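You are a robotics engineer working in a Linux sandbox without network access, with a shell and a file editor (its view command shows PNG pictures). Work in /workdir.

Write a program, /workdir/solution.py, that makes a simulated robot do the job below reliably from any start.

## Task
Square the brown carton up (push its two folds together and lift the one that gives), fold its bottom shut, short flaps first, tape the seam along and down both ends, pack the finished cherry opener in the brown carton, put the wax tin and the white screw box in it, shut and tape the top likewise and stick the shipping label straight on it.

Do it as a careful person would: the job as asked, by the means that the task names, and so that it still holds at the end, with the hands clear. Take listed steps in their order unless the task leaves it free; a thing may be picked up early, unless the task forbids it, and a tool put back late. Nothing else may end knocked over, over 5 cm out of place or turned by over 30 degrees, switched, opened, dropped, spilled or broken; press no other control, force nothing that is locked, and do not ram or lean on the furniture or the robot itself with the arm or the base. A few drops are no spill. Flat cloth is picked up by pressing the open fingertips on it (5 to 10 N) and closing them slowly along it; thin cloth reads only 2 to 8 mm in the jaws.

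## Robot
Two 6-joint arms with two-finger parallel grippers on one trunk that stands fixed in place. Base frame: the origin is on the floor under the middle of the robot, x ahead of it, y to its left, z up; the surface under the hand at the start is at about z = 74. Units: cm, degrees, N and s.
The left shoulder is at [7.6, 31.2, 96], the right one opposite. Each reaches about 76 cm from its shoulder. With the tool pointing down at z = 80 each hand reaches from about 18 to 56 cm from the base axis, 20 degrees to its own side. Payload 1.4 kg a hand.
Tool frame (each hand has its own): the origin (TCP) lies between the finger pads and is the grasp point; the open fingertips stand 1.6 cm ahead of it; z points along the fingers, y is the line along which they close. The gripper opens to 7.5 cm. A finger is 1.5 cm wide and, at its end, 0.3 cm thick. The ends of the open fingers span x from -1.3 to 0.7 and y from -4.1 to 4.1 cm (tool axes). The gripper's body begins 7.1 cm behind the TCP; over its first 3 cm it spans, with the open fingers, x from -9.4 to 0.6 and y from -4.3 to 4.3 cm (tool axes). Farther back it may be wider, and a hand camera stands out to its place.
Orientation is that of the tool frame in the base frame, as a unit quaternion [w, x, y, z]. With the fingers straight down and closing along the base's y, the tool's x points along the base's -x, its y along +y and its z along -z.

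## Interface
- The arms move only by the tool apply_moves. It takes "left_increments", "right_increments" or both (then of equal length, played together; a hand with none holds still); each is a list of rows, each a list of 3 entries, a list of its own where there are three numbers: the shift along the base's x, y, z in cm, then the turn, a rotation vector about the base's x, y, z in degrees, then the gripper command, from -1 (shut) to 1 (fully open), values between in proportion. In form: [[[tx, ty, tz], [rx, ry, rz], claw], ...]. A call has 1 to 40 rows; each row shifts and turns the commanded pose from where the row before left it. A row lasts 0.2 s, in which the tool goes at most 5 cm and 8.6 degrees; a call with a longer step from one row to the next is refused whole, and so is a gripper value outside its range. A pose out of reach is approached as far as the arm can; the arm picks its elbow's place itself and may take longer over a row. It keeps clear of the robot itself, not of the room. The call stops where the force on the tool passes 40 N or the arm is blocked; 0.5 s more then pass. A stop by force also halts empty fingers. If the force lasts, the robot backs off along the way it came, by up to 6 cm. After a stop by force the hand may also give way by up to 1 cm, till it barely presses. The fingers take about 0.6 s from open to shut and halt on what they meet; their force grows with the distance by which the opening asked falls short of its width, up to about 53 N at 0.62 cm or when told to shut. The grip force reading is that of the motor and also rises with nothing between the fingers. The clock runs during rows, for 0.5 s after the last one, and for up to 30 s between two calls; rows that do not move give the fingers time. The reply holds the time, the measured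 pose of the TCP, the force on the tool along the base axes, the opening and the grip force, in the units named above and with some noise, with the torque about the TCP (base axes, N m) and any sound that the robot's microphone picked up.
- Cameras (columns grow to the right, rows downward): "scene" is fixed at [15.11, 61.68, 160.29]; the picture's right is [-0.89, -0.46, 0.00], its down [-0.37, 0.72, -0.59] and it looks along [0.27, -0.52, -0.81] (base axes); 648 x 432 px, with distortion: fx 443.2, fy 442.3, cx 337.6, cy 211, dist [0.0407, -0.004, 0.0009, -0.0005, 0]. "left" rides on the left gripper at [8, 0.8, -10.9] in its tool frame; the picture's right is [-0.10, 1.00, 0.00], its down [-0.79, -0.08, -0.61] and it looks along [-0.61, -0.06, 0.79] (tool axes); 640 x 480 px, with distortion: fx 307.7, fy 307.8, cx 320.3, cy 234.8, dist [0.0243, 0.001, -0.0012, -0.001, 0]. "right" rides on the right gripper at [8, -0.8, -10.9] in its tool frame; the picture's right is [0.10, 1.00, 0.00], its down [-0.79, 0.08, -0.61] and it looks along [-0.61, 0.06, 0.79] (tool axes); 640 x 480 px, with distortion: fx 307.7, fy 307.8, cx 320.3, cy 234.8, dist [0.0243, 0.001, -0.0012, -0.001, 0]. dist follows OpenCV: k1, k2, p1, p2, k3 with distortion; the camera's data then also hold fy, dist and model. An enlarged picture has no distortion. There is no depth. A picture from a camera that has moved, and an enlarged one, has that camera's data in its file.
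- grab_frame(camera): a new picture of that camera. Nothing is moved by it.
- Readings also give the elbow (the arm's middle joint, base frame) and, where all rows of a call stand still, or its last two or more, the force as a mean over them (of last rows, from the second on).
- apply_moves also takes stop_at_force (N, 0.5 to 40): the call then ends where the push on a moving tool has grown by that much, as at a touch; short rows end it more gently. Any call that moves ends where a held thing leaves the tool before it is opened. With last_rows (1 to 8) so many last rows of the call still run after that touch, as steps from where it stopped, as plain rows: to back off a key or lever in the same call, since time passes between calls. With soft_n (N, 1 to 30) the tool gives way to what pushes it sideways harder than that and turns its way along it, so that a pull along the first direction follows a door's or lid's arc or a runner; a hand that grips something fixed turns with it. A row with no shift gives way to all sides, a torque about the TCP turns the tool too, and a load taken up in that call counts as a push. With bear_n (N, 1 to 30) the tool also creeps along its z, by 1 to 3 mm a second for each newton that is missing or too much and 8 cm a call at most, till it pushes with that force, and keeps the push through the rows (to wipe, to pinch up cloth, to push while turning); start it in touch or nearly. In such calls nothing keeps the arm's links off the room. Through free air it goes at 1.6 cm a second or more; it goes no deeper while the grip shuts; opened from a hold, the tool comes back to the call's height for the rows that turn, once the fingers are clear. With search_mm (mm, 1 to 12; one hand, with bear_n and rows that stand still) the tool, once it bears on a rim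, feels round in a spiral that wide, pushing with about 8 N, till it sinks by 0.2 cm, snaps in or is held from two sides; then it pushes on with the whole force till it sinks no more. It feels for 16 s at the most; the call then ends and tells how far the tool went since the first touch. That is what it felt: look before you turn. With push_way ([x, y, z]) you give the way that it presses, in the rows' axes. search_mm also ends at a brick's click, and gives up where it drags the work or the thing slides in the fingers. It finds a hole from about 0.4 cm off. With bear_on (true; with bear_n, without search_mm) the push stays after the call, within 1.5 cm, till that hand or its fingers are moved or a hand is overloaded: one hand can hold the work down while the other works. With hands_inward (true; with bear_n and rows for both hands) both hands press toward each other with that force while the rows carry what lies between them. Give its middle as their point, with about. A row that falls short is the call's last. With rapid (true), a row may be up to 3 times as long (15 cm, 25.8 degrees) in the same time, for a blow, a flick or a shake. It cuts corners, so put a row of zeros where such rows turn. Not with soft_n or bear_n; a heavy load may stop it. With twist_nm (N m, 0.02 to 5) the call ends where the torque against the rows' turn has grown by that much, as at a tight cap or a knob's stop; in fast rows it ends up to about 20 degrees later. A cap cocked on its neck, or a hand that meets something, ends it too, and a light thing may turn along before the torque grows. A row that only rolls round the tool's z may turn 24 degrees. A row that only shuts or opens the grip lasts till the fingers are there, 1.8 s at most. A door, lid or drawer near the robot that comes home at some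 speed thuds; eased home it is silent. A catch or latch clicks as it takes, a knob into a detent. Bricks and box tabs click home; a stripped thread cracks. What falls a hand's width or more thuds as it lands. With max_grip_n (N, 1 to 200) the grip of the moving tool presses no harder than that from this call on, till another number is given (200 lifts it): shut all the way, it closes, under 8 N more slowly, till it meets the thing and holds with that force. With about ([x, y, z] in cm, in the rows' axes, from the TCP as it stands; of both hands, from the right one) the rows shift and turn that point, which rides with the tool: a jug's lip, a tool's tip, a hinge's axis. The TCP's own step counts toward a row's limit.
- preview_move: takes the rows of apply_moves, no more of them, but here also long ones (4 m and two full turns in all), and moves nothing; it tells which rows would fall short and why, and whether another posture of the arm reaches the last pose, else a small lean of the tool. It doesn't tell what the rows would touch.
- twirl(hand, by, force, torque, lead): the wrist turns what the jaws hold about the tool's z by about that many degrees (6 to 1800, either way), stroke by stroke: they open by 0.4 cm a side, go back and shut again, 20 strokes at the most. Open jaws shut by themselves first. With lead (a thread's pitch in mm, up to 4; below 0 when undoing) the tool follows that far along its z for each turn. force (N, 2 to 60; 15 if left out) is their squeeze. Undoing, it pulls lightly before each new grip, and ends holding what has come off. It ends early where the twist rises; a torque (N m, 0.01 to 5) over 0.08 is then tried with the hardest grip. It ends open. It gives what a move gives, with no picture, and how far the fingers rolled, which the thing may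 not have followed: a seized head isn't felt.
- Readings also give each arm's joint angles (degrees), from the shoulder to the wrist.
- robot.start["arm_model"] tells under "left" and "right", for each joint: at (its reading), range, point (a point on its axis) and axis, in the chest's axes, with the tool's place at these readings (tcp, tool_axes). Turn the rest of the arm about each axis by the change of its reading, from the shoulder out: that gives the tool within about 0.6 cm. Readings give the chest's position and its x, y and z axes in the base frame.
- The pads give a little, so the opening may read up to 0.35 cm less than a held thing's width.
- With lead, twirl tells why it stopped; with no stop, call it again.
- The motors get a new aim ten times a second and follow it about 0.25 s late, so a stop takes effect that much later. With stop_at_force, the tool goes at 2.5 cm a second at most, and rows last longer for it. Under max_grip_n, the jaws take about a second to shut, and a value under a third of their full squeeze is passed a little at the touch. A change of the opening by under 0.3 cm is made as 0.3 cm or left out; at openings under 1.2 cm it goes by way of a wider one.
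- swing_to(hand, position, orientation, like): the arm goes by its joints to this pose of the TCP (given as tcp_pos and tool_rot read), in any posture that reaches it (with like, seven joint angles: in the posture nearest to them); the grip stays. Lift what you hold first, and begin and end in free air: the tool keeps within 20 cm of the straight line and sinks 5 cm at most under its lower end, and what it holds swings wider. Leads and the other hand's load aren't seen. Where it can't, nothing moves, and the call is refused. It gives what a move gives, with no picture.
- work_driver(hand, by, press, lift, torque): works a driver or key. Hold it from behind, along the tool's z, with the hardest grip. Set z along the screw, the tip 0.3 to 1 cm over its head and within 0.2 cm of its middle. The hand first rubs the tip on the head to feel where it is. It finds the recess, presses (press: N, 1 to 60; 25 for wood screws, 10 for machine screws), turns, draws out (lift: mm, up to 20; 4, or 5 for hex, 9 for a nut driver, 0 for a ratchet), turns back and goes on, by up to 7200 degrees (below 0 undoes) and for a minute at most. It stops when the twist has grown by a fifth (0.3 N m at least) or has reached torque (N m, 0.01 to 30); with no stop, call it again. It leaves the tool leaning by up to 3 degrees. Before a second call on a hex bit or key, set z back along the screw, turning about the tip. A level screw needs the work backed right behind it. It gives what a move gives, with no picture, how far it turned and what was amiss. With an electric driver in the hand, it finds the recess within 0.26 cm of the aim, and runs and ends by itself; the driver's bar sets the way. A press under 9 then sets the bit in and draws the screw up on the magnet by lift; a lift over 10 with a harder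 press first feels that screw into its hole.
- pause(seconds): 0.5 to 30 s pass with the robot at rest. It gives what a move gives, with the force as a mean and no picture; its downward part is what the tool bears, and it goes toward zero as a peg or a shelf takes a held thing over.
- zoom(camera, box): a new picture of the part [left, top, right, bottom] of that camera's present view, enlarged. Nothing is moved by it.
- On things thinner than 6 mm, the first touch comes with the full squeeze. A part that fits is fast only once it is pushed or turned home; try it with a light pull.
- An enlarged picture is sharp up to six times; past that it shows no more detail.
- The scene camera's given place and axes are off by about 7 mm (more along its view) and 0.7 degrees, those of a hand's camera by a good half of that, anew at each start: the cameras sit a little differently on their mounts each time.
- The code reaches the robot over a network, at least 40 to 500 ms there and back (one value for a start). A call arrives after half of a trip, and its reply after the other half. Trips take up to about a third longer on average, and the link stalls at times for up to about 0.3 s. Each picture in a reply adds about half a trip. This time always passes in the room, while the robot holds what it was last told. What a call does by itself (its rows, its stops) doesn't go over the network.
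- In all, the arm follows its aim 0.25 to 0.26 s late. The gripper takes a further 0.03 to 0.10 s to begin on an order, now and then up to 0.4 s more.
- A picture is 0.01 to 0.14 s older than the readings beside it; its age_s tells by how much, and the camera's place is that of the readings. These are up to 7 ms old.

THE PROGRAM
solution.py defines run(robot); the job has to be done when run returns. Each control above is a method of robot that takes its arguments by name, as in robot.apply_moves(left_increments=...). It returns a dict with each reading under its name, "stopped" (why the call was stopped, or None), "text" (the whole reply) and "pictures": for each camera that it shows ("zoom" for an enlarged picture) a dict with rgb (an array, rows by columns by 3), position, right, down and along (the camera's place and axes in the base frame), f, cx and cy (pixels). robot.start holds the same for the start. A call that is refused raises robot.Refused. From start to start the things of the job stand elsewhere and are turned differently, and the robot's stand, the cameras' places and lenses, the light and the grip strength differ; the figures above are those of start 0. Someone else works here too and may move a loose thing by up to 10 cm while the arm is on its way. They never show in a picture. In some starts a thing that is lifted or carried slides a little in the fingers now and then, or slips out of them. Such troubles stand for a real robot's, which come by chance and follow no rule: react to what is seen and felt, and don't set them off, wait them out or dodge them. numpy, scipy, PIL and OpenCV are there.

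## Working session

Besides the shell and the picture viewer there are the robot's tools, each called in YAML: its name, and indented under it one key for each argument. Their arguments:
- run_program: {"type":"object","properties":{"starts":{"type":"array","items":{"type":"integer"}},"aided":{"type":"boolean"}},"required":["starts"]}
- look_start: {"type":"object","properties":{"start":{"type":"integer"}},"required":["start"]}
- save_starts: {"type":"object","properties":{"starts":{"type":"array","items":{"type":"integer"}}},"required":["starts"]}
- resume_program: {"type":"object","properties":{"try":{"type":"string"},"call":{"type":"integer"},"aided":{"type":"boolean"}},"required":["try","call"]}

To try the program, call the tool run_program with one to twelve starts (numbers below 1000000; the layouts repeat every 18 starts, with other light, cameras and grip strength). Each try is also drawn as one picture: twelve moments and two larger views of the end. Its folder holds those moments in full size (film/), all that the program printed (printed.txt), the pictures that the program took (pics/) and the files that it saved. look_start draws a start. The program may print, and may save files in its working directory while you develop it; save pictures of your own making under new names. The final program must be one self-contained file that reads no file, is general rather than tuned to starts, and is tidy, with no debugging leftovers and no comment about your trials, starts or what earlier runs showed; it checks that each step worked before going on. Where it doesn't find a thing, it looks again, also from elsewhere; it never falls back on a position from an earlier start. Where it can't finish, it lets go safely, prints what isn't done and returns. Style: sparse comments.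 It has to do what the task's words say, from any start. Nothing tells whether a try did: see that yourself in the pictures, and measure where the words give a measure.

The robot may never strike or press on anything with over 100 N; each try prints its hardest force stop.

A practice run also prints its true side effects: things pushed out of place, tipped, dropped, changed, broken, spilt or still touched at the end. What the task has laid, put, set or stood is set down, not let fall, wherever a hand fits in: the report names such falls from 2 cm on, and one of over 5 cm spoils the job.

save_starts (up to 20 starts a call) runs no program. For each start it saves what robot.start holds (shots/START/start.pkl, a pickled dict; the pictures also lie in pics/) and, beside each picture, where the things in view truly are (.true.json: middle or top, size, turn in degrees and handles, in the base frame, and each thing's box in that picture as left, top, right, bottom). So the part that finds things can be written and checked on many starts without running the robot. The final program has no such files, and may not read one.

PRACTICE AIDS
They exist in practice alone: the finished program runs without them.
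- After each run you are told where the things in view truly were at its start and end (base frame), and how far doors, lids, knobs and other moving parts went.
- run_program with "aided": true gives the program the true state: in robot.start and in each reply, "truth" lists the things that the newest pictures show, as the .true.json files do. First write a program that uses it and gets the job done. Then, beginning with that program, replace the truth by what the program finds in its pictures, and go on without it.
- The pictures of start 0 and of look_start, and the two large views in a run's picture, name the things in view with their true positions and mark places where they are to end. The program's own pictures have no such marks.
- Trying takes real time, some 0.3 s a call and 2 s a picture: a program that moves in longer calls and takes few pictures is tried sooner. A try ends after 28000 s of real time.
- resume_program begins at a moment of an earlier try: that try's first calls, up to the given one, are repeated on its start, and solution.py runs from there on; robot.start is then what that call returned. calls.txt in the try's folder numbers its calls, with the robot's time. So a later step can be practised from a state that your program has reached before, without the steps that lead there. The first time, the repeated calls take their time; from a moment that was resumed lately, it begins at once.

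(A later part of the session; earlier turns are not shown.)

```bash
cd /workdir && cat src/10_geo.py src/20_arms.py
```

```text
"""Squares, packs, tapes and labels a carton. Units: cm, degrees, N. Poses are 4x4 matrices or stacks of them."""
import re
import time
from collections import namedtuple
from contextlib import suppress
from copy import copy

import cv2
import numpy as np
from numpy.linalg import inv, norm
from scipy.spatial.transform import Rotation


class Trouble(Exception):
    """A step went wrong."""


class Slipped(Trouble):
    """A held thing left the fingers."""


# ---------------------------------------------------------------- geometry

EX, EY, EZ = np.eye(3)
HERE = np.eye(4)


def vec(*parts):
    return np.stack(np.broadcast_arrays(*parts), -1).astype(float)


def unit(v):
    return v / (norm(v, axis=-1, keepdims=True) + 1e-12)


def ramp(x, low, high):
    return np.clip((x - low) / (high - low), 0, 1)


def sincos(angle):
    return np.sin(np.radians(angle)), np.cos(np.radians(angle))


def grid(*ranges):
    return [a.ravel().astype(float) for a in np.meshgrid(*ranges, indexing="ij")]


def at(x=0, y=0, z=0):
    p = vec(x, y, z)
    T = np.zeros(p.shape[:-1] + (4, 4)) + HERE
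    T[..., :3, 3] = p
    return T


def turn_in_plane(i, j, angle):
    s, c = sincos(angle)
    T = np.zeros(np.shape(angle) + (4, 4)) + HERE
    T[..., i, i], T[..., j, j], T[..., j, i], T[..., i, j] = c, c, s, -s
    return T


def rx(angle):
    return turn_in_plane(1, 2, angle)


def ry(angle):
    return turn_in_plane(2, 0, angle)


def rz(angle):
    return turn_in_plane(0, 1, angle)


def turn(rotvec):
    T = np.zeros(np.shape(rotvec)[:-1] + (4, 4)) + HERE
    T[..., :3, :3] = Rotation.from_rotvec(np.radians(rotvec)).as_matrix()
    return T


def rotvec(T):
    return np.degrees(Rotation.from_matrix(T[..., :3, :3]).as_rotvec())


def pos(T):
    return T[..., :3, 3]


def yaw(T):
    return np.degrees(np.arctan2(-T[..., 0, 1], T[..., 1, 1]))


def along(T, vectors):
    return vectors @ np.swapaxes(T[..., :3, :3], -1, -2)


def apply(T, points):
    return along(T, points) + (pos(T) if np.ndim(points) == 1 else pos(T)[..., None, :])


def between(A, B, shares):
    T = turn(np.outer(shares, rotvec(B @ inv(A)))) @ A
    T[:, :3, 3] = pos(A) + np.outer(shares, pos(B) - pos(A))
    return T


Solid = namedtuple("Solid", "frame corners edges")


def prism(outline, low, high, frame=HERE):
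    n = len(outline)
    rims = [(k + i, k + (i + 1) % n) for k in (0, n) for i in range(n)]
    corners = np.array([[*p, z] for z in (low, high) for p in outline], float)
    return Solid(frame, corners, np.array(rims + [(i, i + n) for i in range(n)]))


def block(xs, ys, zs, frame=HERE):
    return prism([(xs[0], ys[0]), (xs[1], ys[0]), (xs[1], ys[1]), (xs[0], ys[1])], *zs, frame)


def drum(x, y, radius, low, high, sides=20):
    return prism(vec(*sincos(np.arange(sides) * 360 / sides)) * radius + (x, y), low, high)


def placed(T, solids):
    return [Solid(T @ s.frame, s.corners, s.edges) for s in solids]


def corners(solids):
    return np.vstack([apply(s.frame, s.corners) for s in solids])


def distance(points, solid):
    """Signed distance to the solid's bounding box."""
    low, high = solid.corners.min(0), solid.corners.max(0)
    d = np.abs((points - pos(solid.frame)) @ solid.frame[:3, :3] - (low + high) / 2) - (high - low) / 2
    deepest = np.maximum(np.maximum(d[..., 0], d[..., 1]), d[..., 2])
    return np.sqrt(np.maximum(d, 0) ** 2 @ np.ones(3)) + np.minimum(deepest, 0)


def behind(points, eye, solid):
    """Whether the solid's bounding box hides each point from the eye."""
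    points, eye = apply(inv(solid.frame), points), apply(inv(solid.frame), eye)
    cuts = np.array([(bound - points) / (eye - points + 1e-9) for bound in (solid.corners.min(0), solid.corners.max(0))])
    return np.maximum(cuts.min(0).max(-1), 0.02) < cuts.max(0).min(-1)


# ---------------------------------------------------------------- arms

JOINT_LOW = vec(-148, -88, 18, -88, -88, -118)
JOINT_HIGH = vec(148, 118, 175, 88, 88, 118)
JOINT_AXES = (2, 1, 1, 1, 2, 0)
JOINT_GIVE = np.degrees(1 / vec(80, 80, 80, 10, 10, 10))  # degrees per N m
UNREAD_GIVE = vec(0.1, 0.1, 0.1, 0.1, 0.1, 0.1)  # flex behind the motors, as a share of their own
MOST_SAG = 4.6
MOST_DROOP = 4.5  # a hand that ends a call much farther from its command, and reads little force, counts as blocked
OPEN = 7.5
DOWN = ry(180)
TIP = vec(-0.3, 0, 1.6)
BY_TIP = at(*-TIP)

# Balls (x, y, z, radius) that cover the links, by the link's number.
LINK_BALLS = {
    1: np.array([(0, 0, 0, 5), (0, 0, 7, 4.5), (0, 0, 13, 4.5), (0, 0, 20, 4.5), (0, 0, 26.4, 5)]),
    2: np.array([(4, 0, 5, 4.5), (10, 0, 6, 4), (15, 0, 6, 4), (20, 0, 6, 4)]),
    3: np.array([(0, 0, 0, 4.8), (4, 0, 3, 4.3), (7.4, 0, 6, 4.5)]),
}
BODY_BALLS = np.array([(-4.4, 0, -16.6, 4.5), (-4.4, 0, -12, 3.6), (-2, 2.3, -8.3, 2.8), (-2, -2.3, -8.3, 2.8), (-6.8, 2.3, -8.3, 2.8),
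                       (-6.8, -2.3, -8.3, 2.8), (8.3, 0, -12, 2.2), (5, 0, -12.7, 1.5), (2.2, 0, -12.7, 1.5)])
FINGER_BALLS = np.array([(0.3, 0.1, 1.2, 0.4), (-0.9, 0.1, 1.2, 0.4), (0, 0.2, -0.6, 0.7), (-1.6, 0.2, -0.8, 0.7),
                         (-0.5, 0.7, -2.6, 1.2), (-2.8, 0.7, -3, 1.2), (-1, 1.2, -5, 1.7), (-4.8, 1.2, -5.4, 1.7),
                         (-8, 1.4, -6.8, 1.7)])
UPPER_ARM, FOREARM_END, CAMERA_BALL, BARE_ARM = 5, 12, 18, 39

Load = namedtuple("Load", "name pose weight centre balls")


def hand_balls(width):
    return np.vstack([BODY_BALLS] + [(FINGER_BALLS + (0, width / 2, 0, 0)) * (1, s, 1, 1) for s in (1, -1)])


def links(side, q):
    """The frames of the six links and of the tool."""
    q = np.moveaxis(q, -1, 0)
    frames = [at(6, 30 * side, 96) @ rz(q[0])]
    for step in (at(2) @ ry(q[1]), at(z=26.4) @ ry(q[2] - 90), at(24.5, 0, 6) @ ry(q[3]),
                 at(7.4) @ rz(q[4]), rx(q[5]), ry(90) @ at(4.4, 0, 16.63)):
        frames.append(frames[-1] @ step)
    return frames


def joints(side, T):
    """Joint angles for a tool pose, and how much farther the arm could stretch."""
    wrist = apply(T, vec(-4.4, 0, -16.63)) - vec(6, 30 * side, 96)
    swing = np.arctan2(wrist[..., 1], wrist[..., 0])
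    M = rz(-np.degrees(swing)) @ T @ ry(-90)
    pitch = np.arctan2(-M[..., 2, 0], M[..., 0, 0])
    out = norm(wrist[..., :2], axis=-1) - 2 - 7.4 * np.cos(pitch)
    up = wrist[..., 2] + 7.4 * np.sin(pitch)
    a, b, d = 26.4, np.hypot(24.5, 6), np.hypot(out, up)
    shoulder = np.arctan2(out, up) - np.arccos(np.clip((a * a + d * d - b * b) / (2 * a * d), -1, 1))
    elbow = np.pi - np.arccos(np.clip((a * a + b * b - d * d) / (2 * a * b), -1, 1)) + np.arctan2(6, 24.5)
    return np.degrees(vec(swing, shoulder, elbow, pitch - shoulder - elbow + np.pi / 2,
                          np.arcsin(np.clip(M[..., 1, 0], -1, 1)), np.arctan2(-M[..., 1, 2], M[..., 1, 1]))), a + b - d


class Arm:
    """One arm. Poses and angles are the true ones: the readings corrected by the calibration."""

    def __init__(self, name, reply):
        self.name, self.side = name, 1 if name == "left" else -1
        self.offset, self.base = np.zeros(6), HERE
        self.trim, self.width, self.load, self.idle = np.zeros(6), OPEN, None, False
        self.sent, self.most_droop = None, MOST_DROOP
        self.read(reply)
        self.relax()

    def read(self, reply):
        w, *xyz = reply[self.name + "_tool_rot"]
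        self.read_pose = at(*reply[self.name + "_tcp_pos"])
        self.read_pose[:3, :3] = Rotation.from_quat([*xyz, w]).as_matrix()
        self.opening = reply[self.name + "_opening"]
        motors = joints(self.side, self.read_pose)[0]
        if self.sent is None:
            self.sent = links(self.side, motors + (self.opening > 1.4) * self.carrying(motors) * JOINT_GIVE)[-1]
        self.lag = joints(self.side, self.sent)[0] - motors
        self.raw = motors - UNREAD_GIVE * self.lag

    def relax(self):
        self.goal, self.push, self.point = self.pose, np.zeros(3), TIP

    @property
    def q(self):
        return self.raw + self.offset

    @property
    def pose(self):
        return self.tool(self.q)

    def tool(self, q):
        return self.base @ links(self.side, q)[-1]

    def solve(self, T, push=0 * EZ, point=TIP):
        """Joint angles for a pose and their margin to the limits, below 0 if it is out of reach."""
        q, spare = joints(self.side, inv(self.base) @ T)
        motors = np.array([q - self.offset, self.motors(q, push, point)])
        return q, np.minimum(np.minimum(motors - JOINT_LOW, JOINT_HIGH - motors).min((0, -1)), 6 * spare)

    def levers(self, q, point):
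        """Joint torques per newton at a point of the tool."""
        frames = links(self.side, q)
        p = apply(frames[-1], point)
        return np.stack([np.cross(F[..., :3, k], p - pos(F)) / 100 for F, k in zip(frames, JOINT_AXES)], -2)

    def carrying(self, q):
        if not self.load:
            return 0
        return self.levers(q, apply(self.load.pose, self.load.centre))[..., 2] * self.load.weight

    def motors(self, q, push, point):
        """The angles to ask for, so that the soft joints stand at q while the hand pushes."""
        torque = (self.levers(q, point) * push[..., None, :]).sum(-1) if push.any() else 0
        return q - self.offset + (torque + self.carrying(q)) * JOINT_GIVE * (1 + UNREAD_GIVE)

    def sag(self, q):
        return norm(pos(self.tool(q + self.carrying(q) * JOINT_GIVE) - self.tool(q)), axis=-1) if self.load else 0

    def command(self, q, push):
        return links(self.side, np.clip(self.motors(q, push, self.point) + self.trim, JOINT_LOW + 0.5, JOINT_HIGH - 0.5))[-1]

    def eased(self, q):
        """The command to end a call on, with a light push let off as far as MOST_SAG needs."""
        commands = self.command(q + np.zeros((11, 1)), np.outer(np.linspace(1, 0, 11), self.push))
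        far = norm(pos(commands - links(self.side, q - self.offset)[-1]), axis=1) > MOST_SAG - 0.7
        return commands[far[:-1].sum() * (norm(self.push) < 12)]

    def closing(self, command):
        """A call's last commands: a hand that droops ends with a short lift, which the joints' friction shows as force."""
        q = joints(self.side, command)[0]
        droop = pos(command - self.tool(2 * q + self.offset - self.motors(q + self.offset, self.push, self.point)))
        return at(z=vec(-1, -1, -1, 0.3) * (norm(droop) > self.most_droop and droop[2] > 2)) @ command

    def felt(self):
        """The push that the joints' lag shows."""
        weight = 1 / vec(0.5, 0.8, 0.8, 0.08, 0.08, 0.08)
        torque = self.lag / JOINT_GIVE - self.carrying(self.q)
        return np.linalg.lstsq(self.levers(self.q, self.point) * weight[:, None], torque * weight, rcond=None)[0]

    def balls(self, q, width=None):
        frames = links(self.side, q)
        parts = [*LINK_BALLS.items(), (6, hand_balls(self.width if width is None else width))]
        if self.load:
            parts.append((6, np.c_[apply(self.load.pose, self.load.balls[:, :3]), self.load.balls[:, 3]]))
        centres = np.concatenate([apply(frames[k], b[:, :3]) for k, b in parts], -2) + pos(self.base)
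        return centres, np.concatenate([b[:, 3] for _, b in parts])

    def aimed_balls(self, poses, push):
        """Where a pushing arm is told to be, which is what the robot keeps clear of itself."""
        return self.balls(self.motors(self.solve(poses)[0], push, TIP) + self.offset, 0)

    def way(self, poses, push=(0, 0, 0), point=None):
        """A straight way through poses, pushing at a point of the tool."""
        poses = np.reshape(poses, (-1, 4, 4))
        push = np.reshape(push, (-1, 3))
        count = max(len(poses), len(push))
        return self, poses * np.ones((count, 1, 1)), push * np.ones((count, 1)), self.point if point is None else point


def ball_gap(a, radii_a, b, radii_b):
    squares = (a ** 2).sum(-1)[..., None] + (b ** 2).sum(-1)[..., None, :] - 2 * a @ np.swapaxes(b, -1, -2)
    return (np.sqrt(np.abs(squares)) - radii_a[:, None] - radii_b).min((-1, -2))


def merit_of(rating):
    return np.minimum(rating, 4 * rating - 1)


PLATFORM = block((-12, 16), (-40.5, 40.5), (81, 89))
MAST_RADIUS = 4


class Motion:
    """Moves the arms round whatever self.room holds."""

    def __init__(self, robot):
        self.robot = robot
        self.arms = self.left, self.right = Arm("left", robot.start), Arm("right", robot.start)
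        self.room = {}
        self.heard = ""
        self.random = np.random.RandomState(0)

    def other(self, arm):
        return self.right if arm is self.left else self.left

    def take(self, reply):
        """Read a reply; raise if the call ended early."""
        short = re.findall(r"(left|right) hand out of reach", reply["text"])
        self.heard += " " + str(reply.get("heard", ""))
        for arm in self.arms:
            if reply["stopped"] or arm.name in short:
                arm.sent = None
            if f"({arm.name} hand): the arm was blocked" in (reply["stopped"] or ""):
                arm.most_droop -= 0.8
            arm.read(reply)
        if reply["stopped"] or short:
            for arm in self.arms:
                arm.relax()
            why = reply["stopped"] or "a pose was out of reach"
            raise (Slipped if "left the tool" in why else Trouble)(why)

    def pause(self, seconds):
        self.take(self.robot.pause(seconds=seconds))

    def anchor(self, arm):
        """Set the commanded pose anew, since a stop leaves it only roughly known."""
        aim = arm.command(arm.q, 0 * EZ)
        with suppress(self.robot.Refused):
            reply = self.robot.swing_to(hand=arm.name, position=pos(aim).tolist(),
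                                        orientation=np.roll(Rotation.from_matrix(aim[:3, :3]).as_quat(), 1).tolist())
            arm.sent = aim
            self.take(reply)

    def send(self, commands, lead=4.9, batch=35, **options):
        """Play each arm's commanded poses together, in rows no longer than the robot takes."""
        paths = {arm: np.concatenate([[arm.sent], poses]) for arm, poses in commands.items()}
        parts = np.max([np.maximum(norm(np.diff(pos(P), axis=0), axis=1) / 4.9, norm(rotvec(P[1:] @ inv(P[:-1])), axis=1) / 8.5)
                        for P in paths.values()], 0)
        parts = np.r_[parts[0] * max(4.9 / lead, 1), parts[1:]].astype(int) + 1
        paths = {arm: np.concatenate([P[:1]] + [between(A, B, np.arange(1, n + 1) / n) for A, B, n in zip(P, P[1:], parts)])
                 for arm, P in paths.items()}
        laden = any(arm.load and arm.load.weight > 2 for arm in paths)
        for first in range(0, parts.sum(), batch):
            rows, asked = {}, {}
            for arm, P in paths.items():
                P = P[first:first + batch + 1]
                P = asked[arm] = np.array([*[arm.sent] * bool(first), *P, *arm.closing(P[-1])]) if laden else P
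                steps = zip(np.diff(pos(P), axis=0).tolist(), rotvec(P[1:] @ inv(P[:-1])).tolist())
                rows[arm.name + "_increments"] = [[*step, float(2 * arm.width / OPEN - 1)] for step in steps]
            reply = self.robot.apply_moves(**rows, **options)
            played = max(map(int, re.findall(r"hand out of reach.*?row (\d+)", reply["text"])), default=-1)
            for arm, P in asked.items():
                arm.sent = P[played]
            self.take(reply)

    def move(self, *ways, step=2.0, spin=6.0, **options):
        """Follow straight ways with one hand, or with both in step."""
        count = max(len(w[1]) for w in ways)
        stations = np.arange(count + 1)
        paths = [(arm, np.concatenate([[arm.goal], P])[np.minimum(stations, len(P))],
                  np.vstack([arm.push, F])[np.minimum(stations, len(P))], point) for arm, P, F, point in ways]
        parts = np.max([np.max([norm(np.diff(apply(P, point), axis=0), axis=1) / step, norm(np.diff(F, axis=0), axis=1) / (3 * step),
                                norm(rotvec(P[1:] @ inv(P[:-1])), axis=1) / spin], 0) for _, P, F, point in paths], 0).astype(int) + 1
        shares = [np.arange(1, n + 1) / n for n in parts]
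        commands = {}
        for arm, P, F, point in paths:
            q, margin = arm.solve(np.concatenate([between(A, B, s) for A, B, s in zip(P, P[1:], shares)]))
            if margin.min() < -6:
                raise Trouble(f"the {arm.name} hand cannot reach its way")
            arm.point = point
            commands[arm] = arm.command(q, np.vstack([a + np.outer(s, b - a) for a, b, s in zip(F, F[1:], shares)]))
        for arm, P, F, _ in paths:
            arm.goal, arm.push = P[-1], F[-1]
        if any(arm.push.any() for arm in commands):
            commands = {arm: np.array([*P, P[-1], arm.eased(arm.solve(arm.goal)[0])]) for arm, P in commands.items()}
        self.send(commands, 1.5 * step, **options)

    def shift(self, arm, by, **options):
        self.move(arm.way(at(*by) @ arm.goal), **options)

    def settle(self, *arms, within=0.25):
        """Trim away what friction leaves between the hands and their goals."""
        for _ in range(3):
            misses = {arm: norm(apply(arm.pose - arm.goal, arm.point)) for arm in arms}
            late = [arm for arm in arms if misses[arm] > within]
            if not late:
                return
            for arm in late:
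                if misses[arm] > 1 and norm(arm.felt() - arm.push) > 11:
                    raise Trouble(f"the {arm.name} hand meets something")
                arm.trim = arm.trim + 0.7 * np.clip(arm.solve(arm.goal)[0] - arm.q, -1.5, 1.5)
            self.move(*[arm.way(arm.goal, arm.push) for arm in late])

    def grip(self, arm, width, force=None):
        arm.width = width
        self.move(arm.way(arm.goal, arm.push), **({"max_grip_n": force} if force else {}))

    def clearance(self, arm, q, skip=(), width=None, touch=()):
        """The least gap between the arm at q and all else; its fingertips and load may touch the things named."""
        centres, radii = arm.balls(q, arm.opening if width is None and arm.load else width)
        wrist = centres[..., FOREARM_END, 1::-1] - (30 * arm.side, 6)  # the arm whirls round if this nears the shoulder's axis
        gaps = [(norm(centres[..., :2], axis=-1) - radii - MAST_RADIUS).min(-1), (wrist * vec(*sincos(q[..., 0]))).sum(-1) - 3,
                (distance(centres, PLATFORM) - radii)[..., UPPER_ARM:].min(-1), distance(centres[..., CAMERA_BALL, :], PLATFORM) - 3.8,
                ball_gap(centres[..., FOREARM_END:, :], radii[FOREARM_END:], centres[..., :UPPER_ARM, :], radii[:UPPER_ARM])]
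        other = self.other(arm)
        if "arms" not in skip:
            gaps.append(ball_gap(centres, radii, *other.balls(other.q, other.opening)))
        spared = np.where((radii < 1) | (np.arange(len(radii)) >= BARE_ARM), -99, radii)
        gaps += [(distance(centres, solid) - (spared if name in touch else radii)).min(-1)
                 for name, solids in self.room.items() if name not in skip for solid in solids]
        return np.min(gaps, 0)

    def rate(self, arm, poses, room=2.5, push=0 * EZ, point=TIP, **how):
        """How comfortably the arm stands at each pose: 1 at best, below 0 where it cannot."""
        q, margin = arm.solve(poses, push, point)
        rating = np.asarray(np.minimum(margin / 12, np.minimum(MOST_SAG - arm.sag(q), 1)))
        near = rating > -0.5
        rating[near] = np.minimum(rating[near], self.clearance(arm, q[near], **how) / room)
        return rating

    def best(self, arm, ways, cost=0, **how):
        """The best of several ways, each a stack of poses: its rating and its number."""
        rating = self.rate(arm, ways, **how).reshape(len(ways), -1).min(1)
        k = np.argmax(merit_of(rating) - cost)
        return rating[k], k

    def choose(self, arm, ways, cost=0, **how):
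        rating, k = self.best(arm, ways, cost, **how)
        if rating < -0.2:
            raise Trouble(f"the {arm.name} hand has no room to work")
        return k

    def route(self, arm, goal, room=2.7):
        """Joint angles to pass on the way to a goal, found by growing a tree from each end."""
        width = arm.opening if arm.load else max(arm.width, arm.opening)
        ends = np.array([arm.solve(arm.goal)[0], goal])
        tight = self.clearance(arm, ends, width=width) - 0.3
        pace = vec(1, 1, 1, 0.7, 0.6, 0.5)

        def free(a, b):
            """For stacks of joint-space lines, the share of each that is free."""
            count = int(norm((b - a) * pace, axis=-1).max() / 3.5) + 2
            q = a[:, None] + (b - a)[:, None] * np.linspace(0, 1, count + 1)[1:, None]
            need = np.minimum((tight + 0.06 * norm((q[..., None, :] - ends) * pace, axis=-1)).min(-1), room)
            return np.cumprod(self.clearance(arm, q, width=width) >= need, 1).mean(1)

        if free(ends[:1], ends[1:])[0] == 1:
            return ends
        trees = [[[ends[0]]], [[ends[1]]]]
        for attempt in range(30):
            grown, facing = trees[attempt % 2], trees[1 - attempt % 2]
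            aims = ends[0] + np.outer(self.random.rand(30), ends[1] - ends[0])
            aims[:8] = grown[0][0]
            aims[:16] = arm.solve(at(*(7 * self.random.randn(16, 3) + 8 * EZ).T) @ arm.tool(aims[:16]))[0]
            aims[16:] += self.random.randn(14, 6) * (14 + attempt) / pace
            aims, room = np.clip(aims, JOINT_LOW + vec(8, 8, 25, 8, 8, 8), JOINT_HIGH - 8), 0.95 * room

            def nearest(tree, targets):
                tips = np.array([path[-1] for path in tree])
                k = norm((tips - targets[:, None]) * pace, axis=2).argmin(1)
                return [tree[i] for i in k], tips[k]

            stems, tips = nearest(grown, aims)
            shares = free(tips, aims)
            tips = tips + (aims - tips) * shares[:, None]
            new = [stem + [tip] for stem, tip in zip(stems, tips)]
            grown += [path for path, share in zip(new, shares) if share > 0]
            rests, meets = nearest(facing, tips)
            paths = [np.array(a + b[::-1]) for a, b, share in zip(new, rests, free(tips, meets)) if share == 1]
            if paths:
                path = min(paths, key=lambda p: norm(np.diff(p, axis=0) * pace, axis=1).sum())
                return path[::-1] if attempt % 2 else path
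        raise Trouble(f"the {arm.name} arm finds no free way")

    def travel(self, arm, way, width=None):
        """Go through free air to a pose, or to the start of a way; the other arm makes room for all of it if it is idle."""
        way = np.reshape(way, (-1, 4, 4))
        goals, margins = arm.solve(way)
        if margins[0] < -3:
            raise Trouble(f"the {arm.name} hand cannot reach its goal")
        other = self.other(arm)
        if ball_gap(*arm.balls(goals, width), *other.balls(other.q)).min() < 3 and other.idle:
            self.rest(other)
        arm.width, arm.idle = arm.width if width is None else width, False
        path = self.route(arm, goals[0])
        q = np.vstack([np.linspace(a, b, 60) for a, b in zip(path, path[1:])])
        P = arm.tool(q)
        rows = np.maximum(norm(np.diff(pos(P), axis=0), axis=1) / 4.5, norm(rotvec(P[1:] @ inv(P[:-1])), axis=1) / 7.8)
        rows = np.r_[0, np.cumsum(np.maximum(rows, np.abs(np.diff(q, axis=0)).max(1) / 9))]
        marks = np.r_[np.linspace(0, max(rows[-1] - 0.4, 0), int(rows[-1]) + 2)[1:], rows[-1]]
        q = vec(*[np.interp(marks, rows, angles) for angles in q.T])
        arm.goal, arm.push, arm.point, arm.trim = way[0], np.zeros(3), TIP, np.zeros(6)
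        self.send({arm: arm.command(q, np.zeros(3))})

    def rest(self, arm):
        """Draw the arm up and aside."""
        self.travel(arm, arm.tool(vec(5 + 5 * arm.side, -25, 95, 55, 0, 0)))
```

```bash
cd /workdir && cat src/30_vision.py src/40_things.py src/50_eyes.py
```

```text
# ---------------------------------------------------------------- pictures

def hand_solids(opening):
    finger = np.array([(0.7, 0, 1.6), (-1.3, 0, 1.6), (-1.3, 0.4, 1.6), (0.7, 0.4, 1.6), (0.8, 0, -7.1),
                       (-9.4, 0, -7.1), (0.8, 2.8, -6.5), (0.8, 2.6, -4.5), (-4, 3, -5)]) + (0, opening / 2, 0)
    return [block((-9.5, 1.5), (-5.75, 5.75), (-14.7, -6.9))] + [Solid(HERE, finger * (1, s, 1), None) for s in (1, -1)]


class View:
    """An undistorted picture with the pose of its camera."""

    def __init__(self, picture, cast=(0, 0)):
        self.f, self.mid, self.cast = picture["f"], vec(picture["cx"], picture["cy"]), cast
        ideal = np.array([[self.f, 0, self.mid[0]], [0, self.f, self.mid[1]], [0, 0, 1]])
        lens = ideal.copy()
        lens[1, 1] = picture.get("fy", self.f)
        height, width = picture["rgb"].shape[:2]
        u, v = cv2.initUndistortRectifyMap(lens, np.array(picture.get("dist", [0.0] * 5)), None, ideal, (width, height), cv2.CV_32F)
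        rgb = cv2.remap(np.ascontiguousarray(picture["rgb"]), u, v, cv2.INTER_LINEAR, borderMode=cv2.BORDER_REPLICATE)
        self.rgb = cv2.GaussianBlur(rgb, (0, 0), 0.8)
        self.size = vec(width, height)
        self.hidden = self.rim = (u < 0) | (v < 0) | (u > width - 1) | (v > height - 1)
        ahead = unit(vec(*picture["along"]))
        down = unit(np.cross(ahead, picture["right"]))
        self.pose = at(*picture["position"])
        self.pose[:3, :3] = vec(np.cross(down, ahead), down, ahead)

    def tones(self):
        """Log ratios of red to green and of green to blue, and brightness."""
        r, g, b = cv2.split(np.log(self.rgb + np.float32(6)))
        return r - g - np.float32(self.cast[0]), g - b - np.float32(self.cast[1]), np.exp(np.maximum(np.maximum(r, g), b)) - 6

    def edges(self):
        light = np.log(self.rgb[..., 0] + np.float32(20))
        return ramp(cv2.morphologyEx(light, cv2.MORPH_GRADIENT, np.ones((5, 5))), 0.12, 0.24)

    def project(self, points):
        d = (points - pos(self.pose)) @ self.pose[:3, :3]
        return self.mid + self.f * d[..., :2] / np.maximum(d[..., 2:], 1e-3)

    def sees(self, points):
        return sample(self.hidden, self.project(points), 1.0) == 0

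    def ray(self, uv):
        xy = (uv - self.mid) / self.f
        return along(self.pose, vec(xy[..., 0], xy[..., 1], 1))

    def paint(self, solids, grow=0):
        mask = np.zeros(self.rim.shape, np.uint8)
        for solid in solids:
            points = corners([solid])
            depth = (points - pos(self.pose)) @ self.pose[:3, 2] - 1
            ahead, behind = points[depth > 0], points[depth <= 0]
            if len(ahead):
                share = depth[depth > 0][:, None] / (depth[depth > 0][:, None] - depth[depth <= 0])
                cuts = ahead[:, None] + (behind - ahead[:, None]) * share[..., None]
                uv = self.project(np.vstack([ahead, cuts.reshape(-1, 3)]))
                cv2.fillConvexPoly(mask, cv2.convexHull(np.round(uv * 8).astype(np.int32)), 1, shift=3)
        return (cv2.dilate(mask, np.ones((2 * grow + 1,) * 2, np.uint8)) if grow else mask) > 0

    def paint_balls(self, centres, radii):
        mask = np.zeros(self.rim.shape, np.uint8)
        depths = (centres - pos(self.pose)) @ self.pose[:3, 2]
        for uv, radius, depth in zip(self.project(centres), radii, depths):
            if depth > radius:
                cv2.circle(mask, (int(uv[0]), int(uv[1])), int(self.f * radius / depth) + 4, 1, -1)
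        return mask > 0


def sample(image, uv, outside=0.0):
    places = np.clip(uv, -9, 9999).astype(np.float32).reshape(-1, uv.shape[-2], 2)
    got = cv2.remap(np.asarray(image, np.float32), places, None, cv2.INTER_LINEAR, borderValue=outside)
    return got.reshape(uv.shape[:-1] + image.shape[2:])


def shown(views, colour, points):
    """For each point, how well the views that see it agree with a colour, and how many do see it."""
    total, count = 0, 0
    for view in views:
        seen = view.sees(points)
        total, count = total + seen * sample(colour(*view.tones()), view.project(points)), count + seen
    return total / np.maximum(count, 1), count


def outline(view, solids, pitch=6):
    """Points on the solids' common silhouette, as corner pairs and shares between them, with outward normals."""
    points = corners(solids)
    firsts = np.cumsum([0] + [len(s.corners) for s in solids])
    edges = np.vstack([s.edges + k for s, k in zip(solids, firsts)])
    span = norm(np.diff(view.project(points)[edges], axis=1)[:, 0], axis=1)
    count = np.clip(np.round(span / pitch), span > 2.5, 80).astype(int)
    pairs = np.repeat(edges, count, axis=0)
    share = np.concatenate([(np.arange(n) + 0.5) / max(n, 1) for n in count])[:, None]
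    a, b = points[pairs[:, 0]], points[pairs[:, 1]]
    marks = a + (b - a) * share
    uv = view.project(marks)
    normal = unit((view.project(marks + (b - a) * 1e-3) - uv)[:, ::-1] * (1, -1))
    if not len(uv):
        return pairs, share, normal
    one, other = sample(view.paint(solids), np.array([uv + 1.5 * normal, uv - 1.5 * normal]))
    keep = (np.abs(one - other) > 0.7) & ((marks - pos(view.pose)) @ view.pose[:3, 2] > 3)
    keep &= np.all((uv > 6) & (uv < view.size - 7), axis=1)
    return pairs[keep], share[keep], (normal * np.sign(other - one)[:, None])[keep]


def find_edges(view, score, uv, normal, reach):
    """How far along each normal the thing ends in the picture, whether it does, and whether that could be seen."""
    steps = np.arange(-reach - 4, reach + 5)
    lines = uv[:, None] + normal[:, None] * steps[:, None]
    inside, hidden = sample(score, lines) / 255, sample(view.hidden, lines, 1.0) > 0
    k = np.arange(4, len(steps) - 4)
    drop = (inside[:, k - 2] + inside[:, k - 3] - inside[:, k + 2] - inside[:, k + 3]) / 2
    drop[hidden[:, k - 4] | hidden[:, k] | hidden[:, k + 4]] = 0
    change = norm(np.gradient(sample(view.rgb, lines), axis=1), axis=2)
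    sharp = change[:, k] / (change[:, k] + 15)
    best = np.argmax((drop > 0.4) * (drop + sharp) * (1 - 0.35 * np.abs(steps[k]) / reach), axis=1)
    rows = np.arange(len(uv))
    near = k[best][:, None] + np.arange(-2, 3)
    weight = change[rows[:, None], near] ** 2 + 1e-6
    return (steps[near] * weight).sum(1) / weight.sum(1), drop[rows, best] > 0.4, ~hidden[:, reach:reach + 9].any(1)


def fit(views, model, guess, spread, reaches=(24, 14, 8, 4, 3), start=None):
    """Fit a model's silhouettes to pictures; model(x) gives solids by their colour and may move the cameras.

    Returns the parameters and the share of the visible outline that matches."""
    guess, spread = np.array(guess, float), np.array(spread, float)
    x = np.array(guess if start is None else start, float)
    free = np.flatnonzero(spread)
    scores = [(view, colour, (255 * colour(*view.tones())).astype(np.uint8)) for view in views for colour in model(x)]

    def seen(x):
        points = {colour: corners(solids) for colour, solids in model(x).items()}
        return [view.project(points[colour][pairs[:, 0]] * (1 - share) + points[colour][pairs[:, 1]] * share)
                for (view, colour, _), (pairs, share, _) in zip(scores, marks)]

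    def across(x):
        return np.concatenate([(uv * mark[2]).sum(1) for uv, mark in zip(seen(x), marks)])

    for reach in reaches:
        parts = model(x)
        marks = [outline(view, parts[colour]) for view, colour, _ in scores]
        found = [find_edges(view, score, uv, mark[2], reach)
                 for (view, _, score), uv, mark in zip(scores, seen(x), marks) if len(uv)]
        if not found:
            return x, 0.0
        gap, good, clear = (np.concatenate(part) for part in zip(*found))
        now = across(x)
        slope = np.column_stack([across(x + np.eye(len(x))[i] * spread[i] * 0.01) - now for i in free]) * 100
        step = np.zeros(len(free))
        for scale in (reach, reach / 2, reach / 4, reach / 4):
            weight = good / (1 + ((gap - slope @ step) / scale) ** 2) / (2 + reach / 2) ** 2
            step = np.linalg.solve(slope.T @ (slope * weight[:, None]) + np.eye(len(free)),
                                   slope.T @ (weight * gap) - (x - guess)[free] / spread[free])
        x[free] += step * spread[free]
    size = norm(np.ptp(corners(sum(model(x).values(), [])), axis=0))
    return x, np.sum(good & (np.abs(gap - slope @ step) < 0.7 * reach)) / max(clear.sum(), 2 * size)


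def search(views, colour, solids, height, xs, ys, yaws, taken=(), count=3, cell=0.5):
    """The likeliest places (x, y, yaw) of a shape whose section at this height has a colour."""
    X, Y = np.meshgrid(np.arange(*xs, cell), np.arange(*ys, cell))
    score, seen = shown(views, colour, vec(X, Y, height))
    for solid in taken:
        score[distance(vec(X, Y, np.c_[[0.5, 3]][..., None] + TABLE), solid).min(0) < 0.7] = 0
    plan = ((score - 0.4) * (seen > 0)).astype(np.float32)
    half = int(norm(corners(solids)[:, :2], axis=1).max() / cell) + 5
    matches = []
    for angle in yaws:
        shape = np.zeros((2 * half + 1,) * 2, np.float32)
        for solid in placed(rz(angle), solids):
            cv2.fillConvexPoly(shape, cv2.convexHull(np.round(corners([solid])[:, :2] / cell + half).astype(np.int32)), 1)
        ring = cv2.dilate(shape, np.ones((9, 9), np.uint8)) - cv2.dilate(shape, np.ones((3, 3), np.uint8))
        matches.append(cv2.filter2D(plan, -1, shape / shape.sum() - 0.7 * ring / ring.sum(), borderType=cv2.BORDER_CONSTANT))
    best, angles = np.max(matches, 0), np.argmax(matches, 0)
    places = []
    for _ in range(count):
        k = best.argmax()
        places.append(vec(X.flat[k], Y.flat[k], yaws[angles.flat[k]]))
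        best[np.hypot(X - X.flat[k], Y - Y.flat[k]) < 4] = -9
    return places


# ---------------------------------------------------------------- things

TABLE, TABLE_HALF = 74.0, vec(31.5, 47.3)
TABLE_TOP = block((-90, 150), (-150, 150), (0, TABLE))


def brown(red, yellow, bright):
    return ramp(red + yellow, 0.2, 0.36) * ramp(red, 0.0, 0.08) * ramp(bright, 25, 45)


def cherry(red, yellow, bright):
    return ramp(red, 0.24, 0.32) * ramp(red - 0.7 * yellow, 0, 0.06)


def green(red, yellow, bright):
    return ramp(-red, 0.03, 0.09) * ramp(yellow - red, 0.08, 0.16) * ramp(yellow, -0.08, 0)


def blue(red, yellow, bright):
    return ramp(-red - yellow, 0.25, 0.5) * ramp(-yellow, 0.05, 0.2)


def orange(red, yellow, bright):
    return ramp(yellow, 0.38, 0.5) * ramp(red, 0.16, 0.24)


def lemon(red, yellow, bright):
    return ramp(yellow - 2 * np.abs(red), 0.05, 0.25) * ramp(yellow, 0.25, 0.45)


def lemon_or_glare(red, yellow, bright):
    return np.maximum(lemon(red, yellow, bright), ramp(bright, 205, 235) * ramp(-red, -0.12, -0.06))


def white(red, yellow, bright):
    return ramp(-np.abs(red) - np.abs(yellow), -0.24, -0.14) * ramp(bright, 105, 165)


def white_or_blue(red, yellow, bright):
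    return (1 - green(red, yellow, bright)) * ramp(-red - yellow, -0.25, -0.12) * ramp(bright + 60 * np.minimum(yellow, 0), 55, 85)


def on_table(x):
    return at(x[0], x[1], TABLE) @ rz(x[2])


BOARD, FLAT = 0.36, 2
LONG, WIDE, HIGH, FLAP = 30.0, 16.4, 12.1, 8.3
LYING = WIDE / 2 + BOARD


def carton_solids(shear=90, bottom=(0, 0, 0, 0), top=(0, 0, 0, 0)):
    """The carton about its middle, front wall toward -z, bottom toward -x. Flap angles: front, left, back, right."""
    wall, solids = at(0, (WIDE * sincos(shear)[1] - LONG) / 2, -WIDE / 2), []
    for i, (length, bend) in enumerate(((LONG, 180 - shear), (WIDE, shear)) * 2):
        half = HIGH / 2 - BOARD * (i % 2)
        solids.append(block((-HIGH / 2, HIGH / 2), (-0.1, length + 0.1), (-BOARD, 0), wall))
        for end, angles in ((-1, bottom), (1, top)):
            solids.append(block((0, end * FLAP), (0.15, length - 0.15), (-BOARD / 2, BOARD / 2),
                                wall @ at(end * half, 0, -BOARD / 2) @ ry(-end * angles[i])))
        wall = wall @ at(y=length) @ rx(bend)
    return solids


# The gun lying on its side plate: the roller stands on the origin, the handle points toward -x.
GUN_RISE, HANDLE_Y, GUN_MIDDLE = 2.9, 3.45, vec(-14.1, 5.1, 0)
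HANDLE = prism([(HANDLE_Y + y, GUN_RISE + z) for s in (1, -1) for y, z in s * vec([1.1, 0.7, -0.7, -1.1], [1.45, 1.85, 1.85, 1.45])],
               -29.4, -16.8, rz(90) @ rx(90))
ROLL, HUB, ROLLER = drum(-10.6, 5.95, 5.4, 0.5, 5.3), drum(-10.6, 5.95, 3.4, 5.3, 5.4), drum(0, 0, 1.2, 0.5, 5.3, 10)
CREST = prism([p[:2] for p in ROLL.corners[:20] if p[1] > 7.5], 0.5, 5.3)  # what the plate leaves in sight of the roll
LEADER = prism([(-6.3, 9.1), (-6.4, 9), (-1.1, -0.5), (-1, -0.4)], 0.5, 5.3)
# A dropped gun may point either way, and rest on its plate, its roller, its open side or its roll.
GUN_LAYS = [at(-23.1, HANDLE_Y, rise) @ rz(spin) @ ry(-pitch) @ rx(roll) @ at(23.1, -HANDLE_Y, -GUN_RISE)
            for roll, pitch, rise in ((0, 0, GUN_RISE), (90, 7, 1.9), (180, 0, 2.7), (270, 21, 3.3)) for spin in (0, 180)]

OPENER_SIDE = np.array([(-13.9, 3), (-13, 5.5), (-11, 6.6), (-8, 7.25), (-5, 7), (-2, 6.3), (1, 5.1), (3.5, 3.9),
                        (5.3, 2.55), (10, 2.45), (11.5, 3.3), (13, 3.1), (13.8, 2)])
OPENER = [prism(np.vstack([part, part[::-1] * (1, -1)]), 0, 1.9) for part in (OPENER_SIDE[:9], OPENER_SIDE[8:10], OPENER_SIDE[9:])]
BRACKET = block((-6, -1), (-6.6, 6.6), (0, 4.1))
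TIN_HIGH = 2.2
TIN, BOX = drum(0, 0, 2.5, 0, TIN_HIGH), block((-2.75, 2.75), (-2, 2), (0, 2))
LABEL_RISE = 7.5
LABEL = block((-5.7, 5.7), (-3.8, 3.8), (LABEL_RISE, LABEL_RISE + 0.02))

# looks: solids by colour; mark: what is searched for first, and at which height; bulk: what the arms keep off.
Kind = namedtuple("Kind", "looks mark yaws bulk")
KINDS = {
    "table": Kind({green: [block(*np.outer(TABLE_HALF, (-1, 1)), (-0.02, 0))]}, None, [0],
                  [block((-150, 60), (-90, -47.3), (-60, 150)), block((32, 60), (-90, 90), (-60, 150)),
                   block((-14, 60), (47.3, 120), (-60, 16.5)), block((12, 60), (49, 120), (0, 34))]),
    "leaflet": Kind({white: [block((0, 0.3), (-21, 21), (0, 29.7), ry(27))]}, (white, [block((0, 2.5), (-21, 21), (0, 1))], 0),
                    np.arange(-24, 25, 3), [block((0, 12), (-21, 21), (0, 29.7), ry(27))]),
    "gun": Kind({blue: [HANDLE, HUB], orange: [ROLL]}, (blue, [HANDLE, HUB], 4.8), np.arange(0, 360, 5),
                [HANDLE, block((-6, 1.2), (-1.2, 4), (0, 5.8))]
                + [block((-5, 5), (-2.7, 2.7), (0, 5.4), at(-10.6, 5.95) @ rz(angle)) for angle in (0, 60, 120)]),
    "opener": Kind({brown: OPENER}, None, np.arange(0, 360, 6), OPENER + [BRACKET]),
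    "tin": Kind({lemon: [TIN]}, None, [0], [TIN]),
    "label": Kind({white: [LABEL]}, None, np.arange(-60, 61, 6), [LABEL]),
    "box": Kind({white_or_blue: [BOX]}, (white_or_blue, [BOX], 1), np.arange(0, 180, 15), [BOX]),
}
FEEDER = block((-3.3, 8.5), (-6, 6), (0, LABEL_RISE))


def looks(name, pose):
    parts = KINDS[name].looks
    if name == "gun" and pose[2, 2] < 0.9:
        parts = {blue: [HANDLE], orange: [CREST if pose[2, 2] < -0.7 else ROLL]}
    return {colour: placed(pose, solids) for colour, solids in parts.items()}


# ---------------------------------------------------------------- looking

# Varied postures of the right arm that face the table; the left arm takes their mirror images.
SURVEY = np.array([(7, 2, 116, 60, 11, -50), (66, -11, 153, -4, -43, -75), (50, 32, 79, 60, -9, 6),
                   (64, 25, 88, 78, -21, 99), (-4, -20, 152, 37, 56, 46), (0, -38, 116, 79, 31, 26)])
UNSEEN = [block((0, 100), (-60, 60), (0, 84)), block((48, 100), (-36, 31), (0, 101)), block((27, 100), (35, 90), (0, 95)),
          block((52, 100), (38, 90), (0, 108)), block((-90, 100), (-90, -42.5), (0, 200))]


class Eyes(Motion):
    """Finds things with the hand cameras."""

    def __init__(self, robot):
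        super().__init__(robot)
        for arm in self.arms:
            arm.camera = inv(arm.pose) @ View(robot.start["pictures"][arm.name]).pose
            arm.cast = np.zeros(2)
        self.place = {}

    def snap(self, arm):
        time.sleep(0.25)  # pictures are older than the readings, so let the arm come to rest
        view = View(self.robot.grab_frame(camera=arm.name)["pictures"][arm.name], arm.cast)
        other = self.other(arm)
        view.arm, view.raw, view.opening, view.other = arm, arm.raw, arm.opening, (other.raw, other.opening)
        self.orient(view)
        return view

    def orient(self, view, show_load=False):
        """Place a view's camera and hide what the robot covers in it."""
        arm, other = view.arm, self.other(view.arm)
        hand = arm.tool(view.raw + arm.offset)
        view.pose = hand @ arm.camera
        raw, opening = view.other
        centres, radii = other.balls(raw + other.offset, opening)
        covers = np.arange(BARE_ARM if show_load else len(radii))
        if show_load and other.load:
            covers = covers[norm(centres[covers] - pos(view.pose), axis=1) < norm(pos(other.pose - view.pose)) + 2]
        view.hidden = view.rim | view.paint(placed(hand, hand_solids(view.opening)) + [PLATFORM], 4)
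        view.hidden |= view.paint_balls(centres[covers], radii[covers])

    def find_fingertips(self, arm, views):
        """Set the camera's colour cast by the grey gripper, and its place by the two open fingertips."""
        arm.cast += np.median([[tone[420:, 250:390].mean() for tone in view.tones()[:2]] for view in views], 0)
        light = np.log(np.sort([view.rgb.max(2) for view in views], 0)[-3:].mean(0) + 6)
        wedge = cv2.fillConvexPoly(np.zeros((31, 31)), np.array([(14, 13), (17, 13), (21, 30), (2, 30)]), 1)
        view, tips, rays = views[0], vec(0.35, [-4, 4], 1.6), []
        view.pose = arm.camera
        for tip, side in zip(view.project(tips), (1, -1)):
            near = tip + vec(*grid(np.arange(-60, 61), np.arange(-50, 51)))
            score = sample(cv2.filter2D(light, -1, (cv2.blur(wedge, (5, 5)) - wedge)[:, ::side]), near)
            rays.append(view.ray(np.average(near, 0, ramp(score / score.max(), 0.9, 1))))
        depths = np.linalg.lstsq(vec(-rays[0], rays[1]), tips[1] - tips[0], rcond=None)[0]
        arm.camera = at(*(tips - rays * depths[:, None]).mean(0) - pos(arm.camera)) @ arm.camera

    def calibrate(self, views):
        """Find the flat carton, and with it how each arm and camera truly stands."""
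        for arm in self.arms:
            self.find_fingertips(arm, [view for view in views if view.arm is arm])
        for view in views:
            self.orient(view)
        flat, cameras = carton_solids(FLAT), [arm.camera for arm in self.arms]

        def model(x):
            for arm, camera, own in zip(self.arms, cameras, x[3:].reshape(2, -1)):
                arm.offset, arm.base, arm.camera = own[:6].copy(), at(*own[6:9]), turn(own[9:]) @ camera
            for view in views:
                view.pose = view.arm.tool(view.raw + view.arm.offset) @ view.arm.camera
            return {brown: placed(on_table(x) @ at(z=LYING), flat)}

        place = search(views, brown, flat, TABLE, (5, 90), (-60, 50), np.arange(-44, 45, 4), count=1, cell=1.0)[0]
        spread = np.r_[4, 4, 5, np.tile([2] * 6 + [0.5] * 6, 2)]
        x, match = fit(views, model, np.r_[place, np.zeros(24)], spread, (48, 36, 24, 14, 8, 5, 4))
        if match < 0.6:
            raise Trouble("the flat carton was not found")
        for view in views:
            self.orient(view)
        return x[:3]

    def viewpoint(self, arm, points, span=(22, 34), way=EZ, cone=40, skip=()):
        """A hand pose whose camera sees some points, above the fingers, from about a given direction."""
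        count, draw, points = 3000, self.random, np.atleast_2d(points)
        target = points.mean(0)
        out = unit(unit(way) + unit(draw.randn(count, 3)) * sincos(cone)[0] * draw.rand(count, 1) ** 0.4)
        eyes = target + out * draw.uniform(*span, (count, 1))
        facing = rz(np.degrees(np.arctan2(out[:, 1], out[:, 0]))) @ ry(180 + np.degrees(np.arccos(out[:, 2])))
        cameras = at(*eyes.T) @ facing @ rz(draw.uniform(0, 360, count)) @ rx(-19 if len(points) == 1 else -12)
        poses = cameras @ inv(arm.camera)
        rating = self.rate(arm, poses, room=4)
        sight = target + (eyes - target)[:, None] * np.linspace(0.2, 1, 12)[:, None]
        for solid in [PLATFORM] + [s for name, solids in self.room.items() if name not in skip for s in solids]:
            rating[distance(sight, solid).min(1) < 1.5] *= 0.3
        x, y, z = apply(inv(cameras), points).T
        framed = ((np.abs(x) < 0.95 * z) & (np.abs(y + 0.23 * z) < 0.47 * z)).mean(0)
        merit = rating + 2 * out @ unit(way) + 4 * framed - norm(arm.solve(poses)[0] - arm.q, axis=1) / 400
        if rating.max() < 0.15:
            raise Trouble(f"the {arm.name} camera cannot be brought there")
        return poses[np.argmax(merit - 9 * (rating < 0.15))]

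    def look(self, arm, target, *where, **how):
        self.travel(arm, self.viewpoint(arm, target, *where, **how))
        arm.idle = not arm.load
        return self.snap(arm)

    def note(self, name, pose):
        self.place[name] = pose
        self.room[name] = placed(pose, KINDS[name].bulk)

    def middle(self, name):
        return apply(self.place.get(name, self.place["table"]), corners(KINDS[name].bulk).mean(0))

    def against_table(self, view):
        """A view without the walls, the floor and the leaflet, which are all pale."""
        view, top = copy(view), looks("table", self.place["table"])[green]
        view.hidden = view.hidden | ~view.paint(top) | view.paint(self.room.get("leaflet", []))
        return view

    def locate(self, name, views, middle, reach, least=0.5):
        """Note where a thing lies within a region of the table; False if the views do not show it there."""
        kind, known, lost = KINDS[name], self.place.get(name), name in self.place and name not in self.room
        colour, solids = next(iter(kind.looks.items()))
        colour, solids, height = kind.mark or (colour, solids, corners(solids)[:, 2].max())
        lays, under = rz([0, 60, 120] if name == "box" else [0]), [name, "top", "table", "feeder", "unseen"]
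        spreads = [(2, 2, 0, 0, 0, 10 if len(kind.yaws) > 1 else 0.5)]
        if name == "gun" and known is not None and (lost or known[2, 2] < 0.9999):  # it fell, perhaps across something
            solids, lays, under, spreads = [HANDLE], GUN_LAYS, [name, "top", "opener", "tin"], spreads + [(2, 2, 3, 8, 8, 10)]
        taken = [solid for other, parts in self.room.items() if other not in under for solid in parts]
        plain = [self.against_table(view) for view in views] if name in ("label", "box") else views
        places = search(plain, colour, solids, TABLE + height, *vec(middle[:2] - reach, middle[:2] + reach), kind.yaws, taken)
        guesses, best = [on_table(place) @ lay for place in places for lay in lays], 0
        if name in self.room:
            guesses = [known] + [guess for guess in guesses if name != "gun" or norm(rotvec(guess @ inv(known))) < 70]
        for doubt, spread in zip((0, 0.04), spreads):
            for guess in guesses:
                centre = apply(guess, corners(kind.bulk).mean(0))

                def pose(x):
                    return at(*centre + x[:3]) @ turn(x[3:]) @ at(*-centre) @ guess

                x, match = fit(views, lambda x: looks(name, pose(x)), np.zeros(6), spread, (18, 12, 8, 5, 4))
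                in_sight = np.any([view.sees(apply(pose(x), corners(kind.bulk))) for view in views], 0).mean()
                match = match * (ramp(in_sight, 0.2, 0.55) if lost else 1) - doubt
                merit = match + 0.3 * in_sight + 0.07 * (guess is known)
                if match > least and merit > best + 0.03:
                    best = merit
                    self.note(name, pose(x))
        return best > 0

    def find(self, name, arm):
        """Look at a thing's last place, then ever farther round."""
        last, views = self.middle(name), []
        spots = pos(self.place["table"]) + vec(*grid([-14, 16], [-34, 0, 34]), 2)
        for k, target in enumerate([last] * 2 + sorted(spots, key=lambda p: norm(p - last))):
            eye = arm if abs(target[1]) < 15 else self.arms[int(target[1] < 0)]
            with suppress(Trouble):
                views.append(self.look(eye, target, (22, 34) if k == 0 else (32, 48), EZ - 0.2 * k % 0.6 * EX, 50, (name, "feeder")))
                if (k or name in self.room) and self.locate(name, views[-2:], target, 30):
                    return self.place[name]
        raise Trouble(f"the {name} was not found")

    def find_table(self, views):
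        """Things cover most of the table, so start from how far its colour extends."""
        points = vec(*np.meshgrid(np.arange(5, 100, 0.5), np.arange(-70, 70, 0.5)), TABLE)
        share, count = shown(views, green, points)
        (_, right), (far, left) = np.percentile(points[share * count > 1.5, :2], (0.5, 99.5), axis=0)
        place, match = fit(views, lambda x: {green: placed(on_table(x), KINDS["table"].looks[green])},
                           (far - TABLE_HALF[0], (left + right) / 2, 0), (4, 2, 2), (30, 18, 12, 8, 5))
        if match < 0.15:
            raise Trouble("the table's edges were not found")
        self.note("table", on_table(place))

    def survey(self):
        self.room, views = {"unseen": UNSEEN, "top": [TABLE_TOP]}, []
        for arm in self.arms:
            self.rest(arm)
        for arm in self.arms:
            for q in SURVEY * vec(-arm.side, 1, 1, 1, -arm.side, -arm.side):
                self.travel(arm, arm.tool(q))
                views.append(self.snap(arm))
            for x in (36, 64):
                views.append(self.look(arm, vec(x, 35 * arm.side - 4, TABLE), (36, 50), cone=50, skip=("unseen",)))
            self.rest(arm)
        carton = self.calibrate(views)
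        self.room["carton"] = placed(on_table(carton) @ at(z=LYING), carton_solids(FLAT))
        self.find_table(views)
        found = {name: self.locate(name, views, pos(self.place["table"]), TABLE_HALF + 1, 0.45) for name in list(KINDS)[1:]}
        if found["leaflet"]:
            del self.room["unseen"]
        for name in found:
            if not found[name]:
                self.find(name, self.left)
        self.room.pop("unseen", None)
        self.room["feeder"] = placed(self.place["label"], [FEEDER])
        return carton
```

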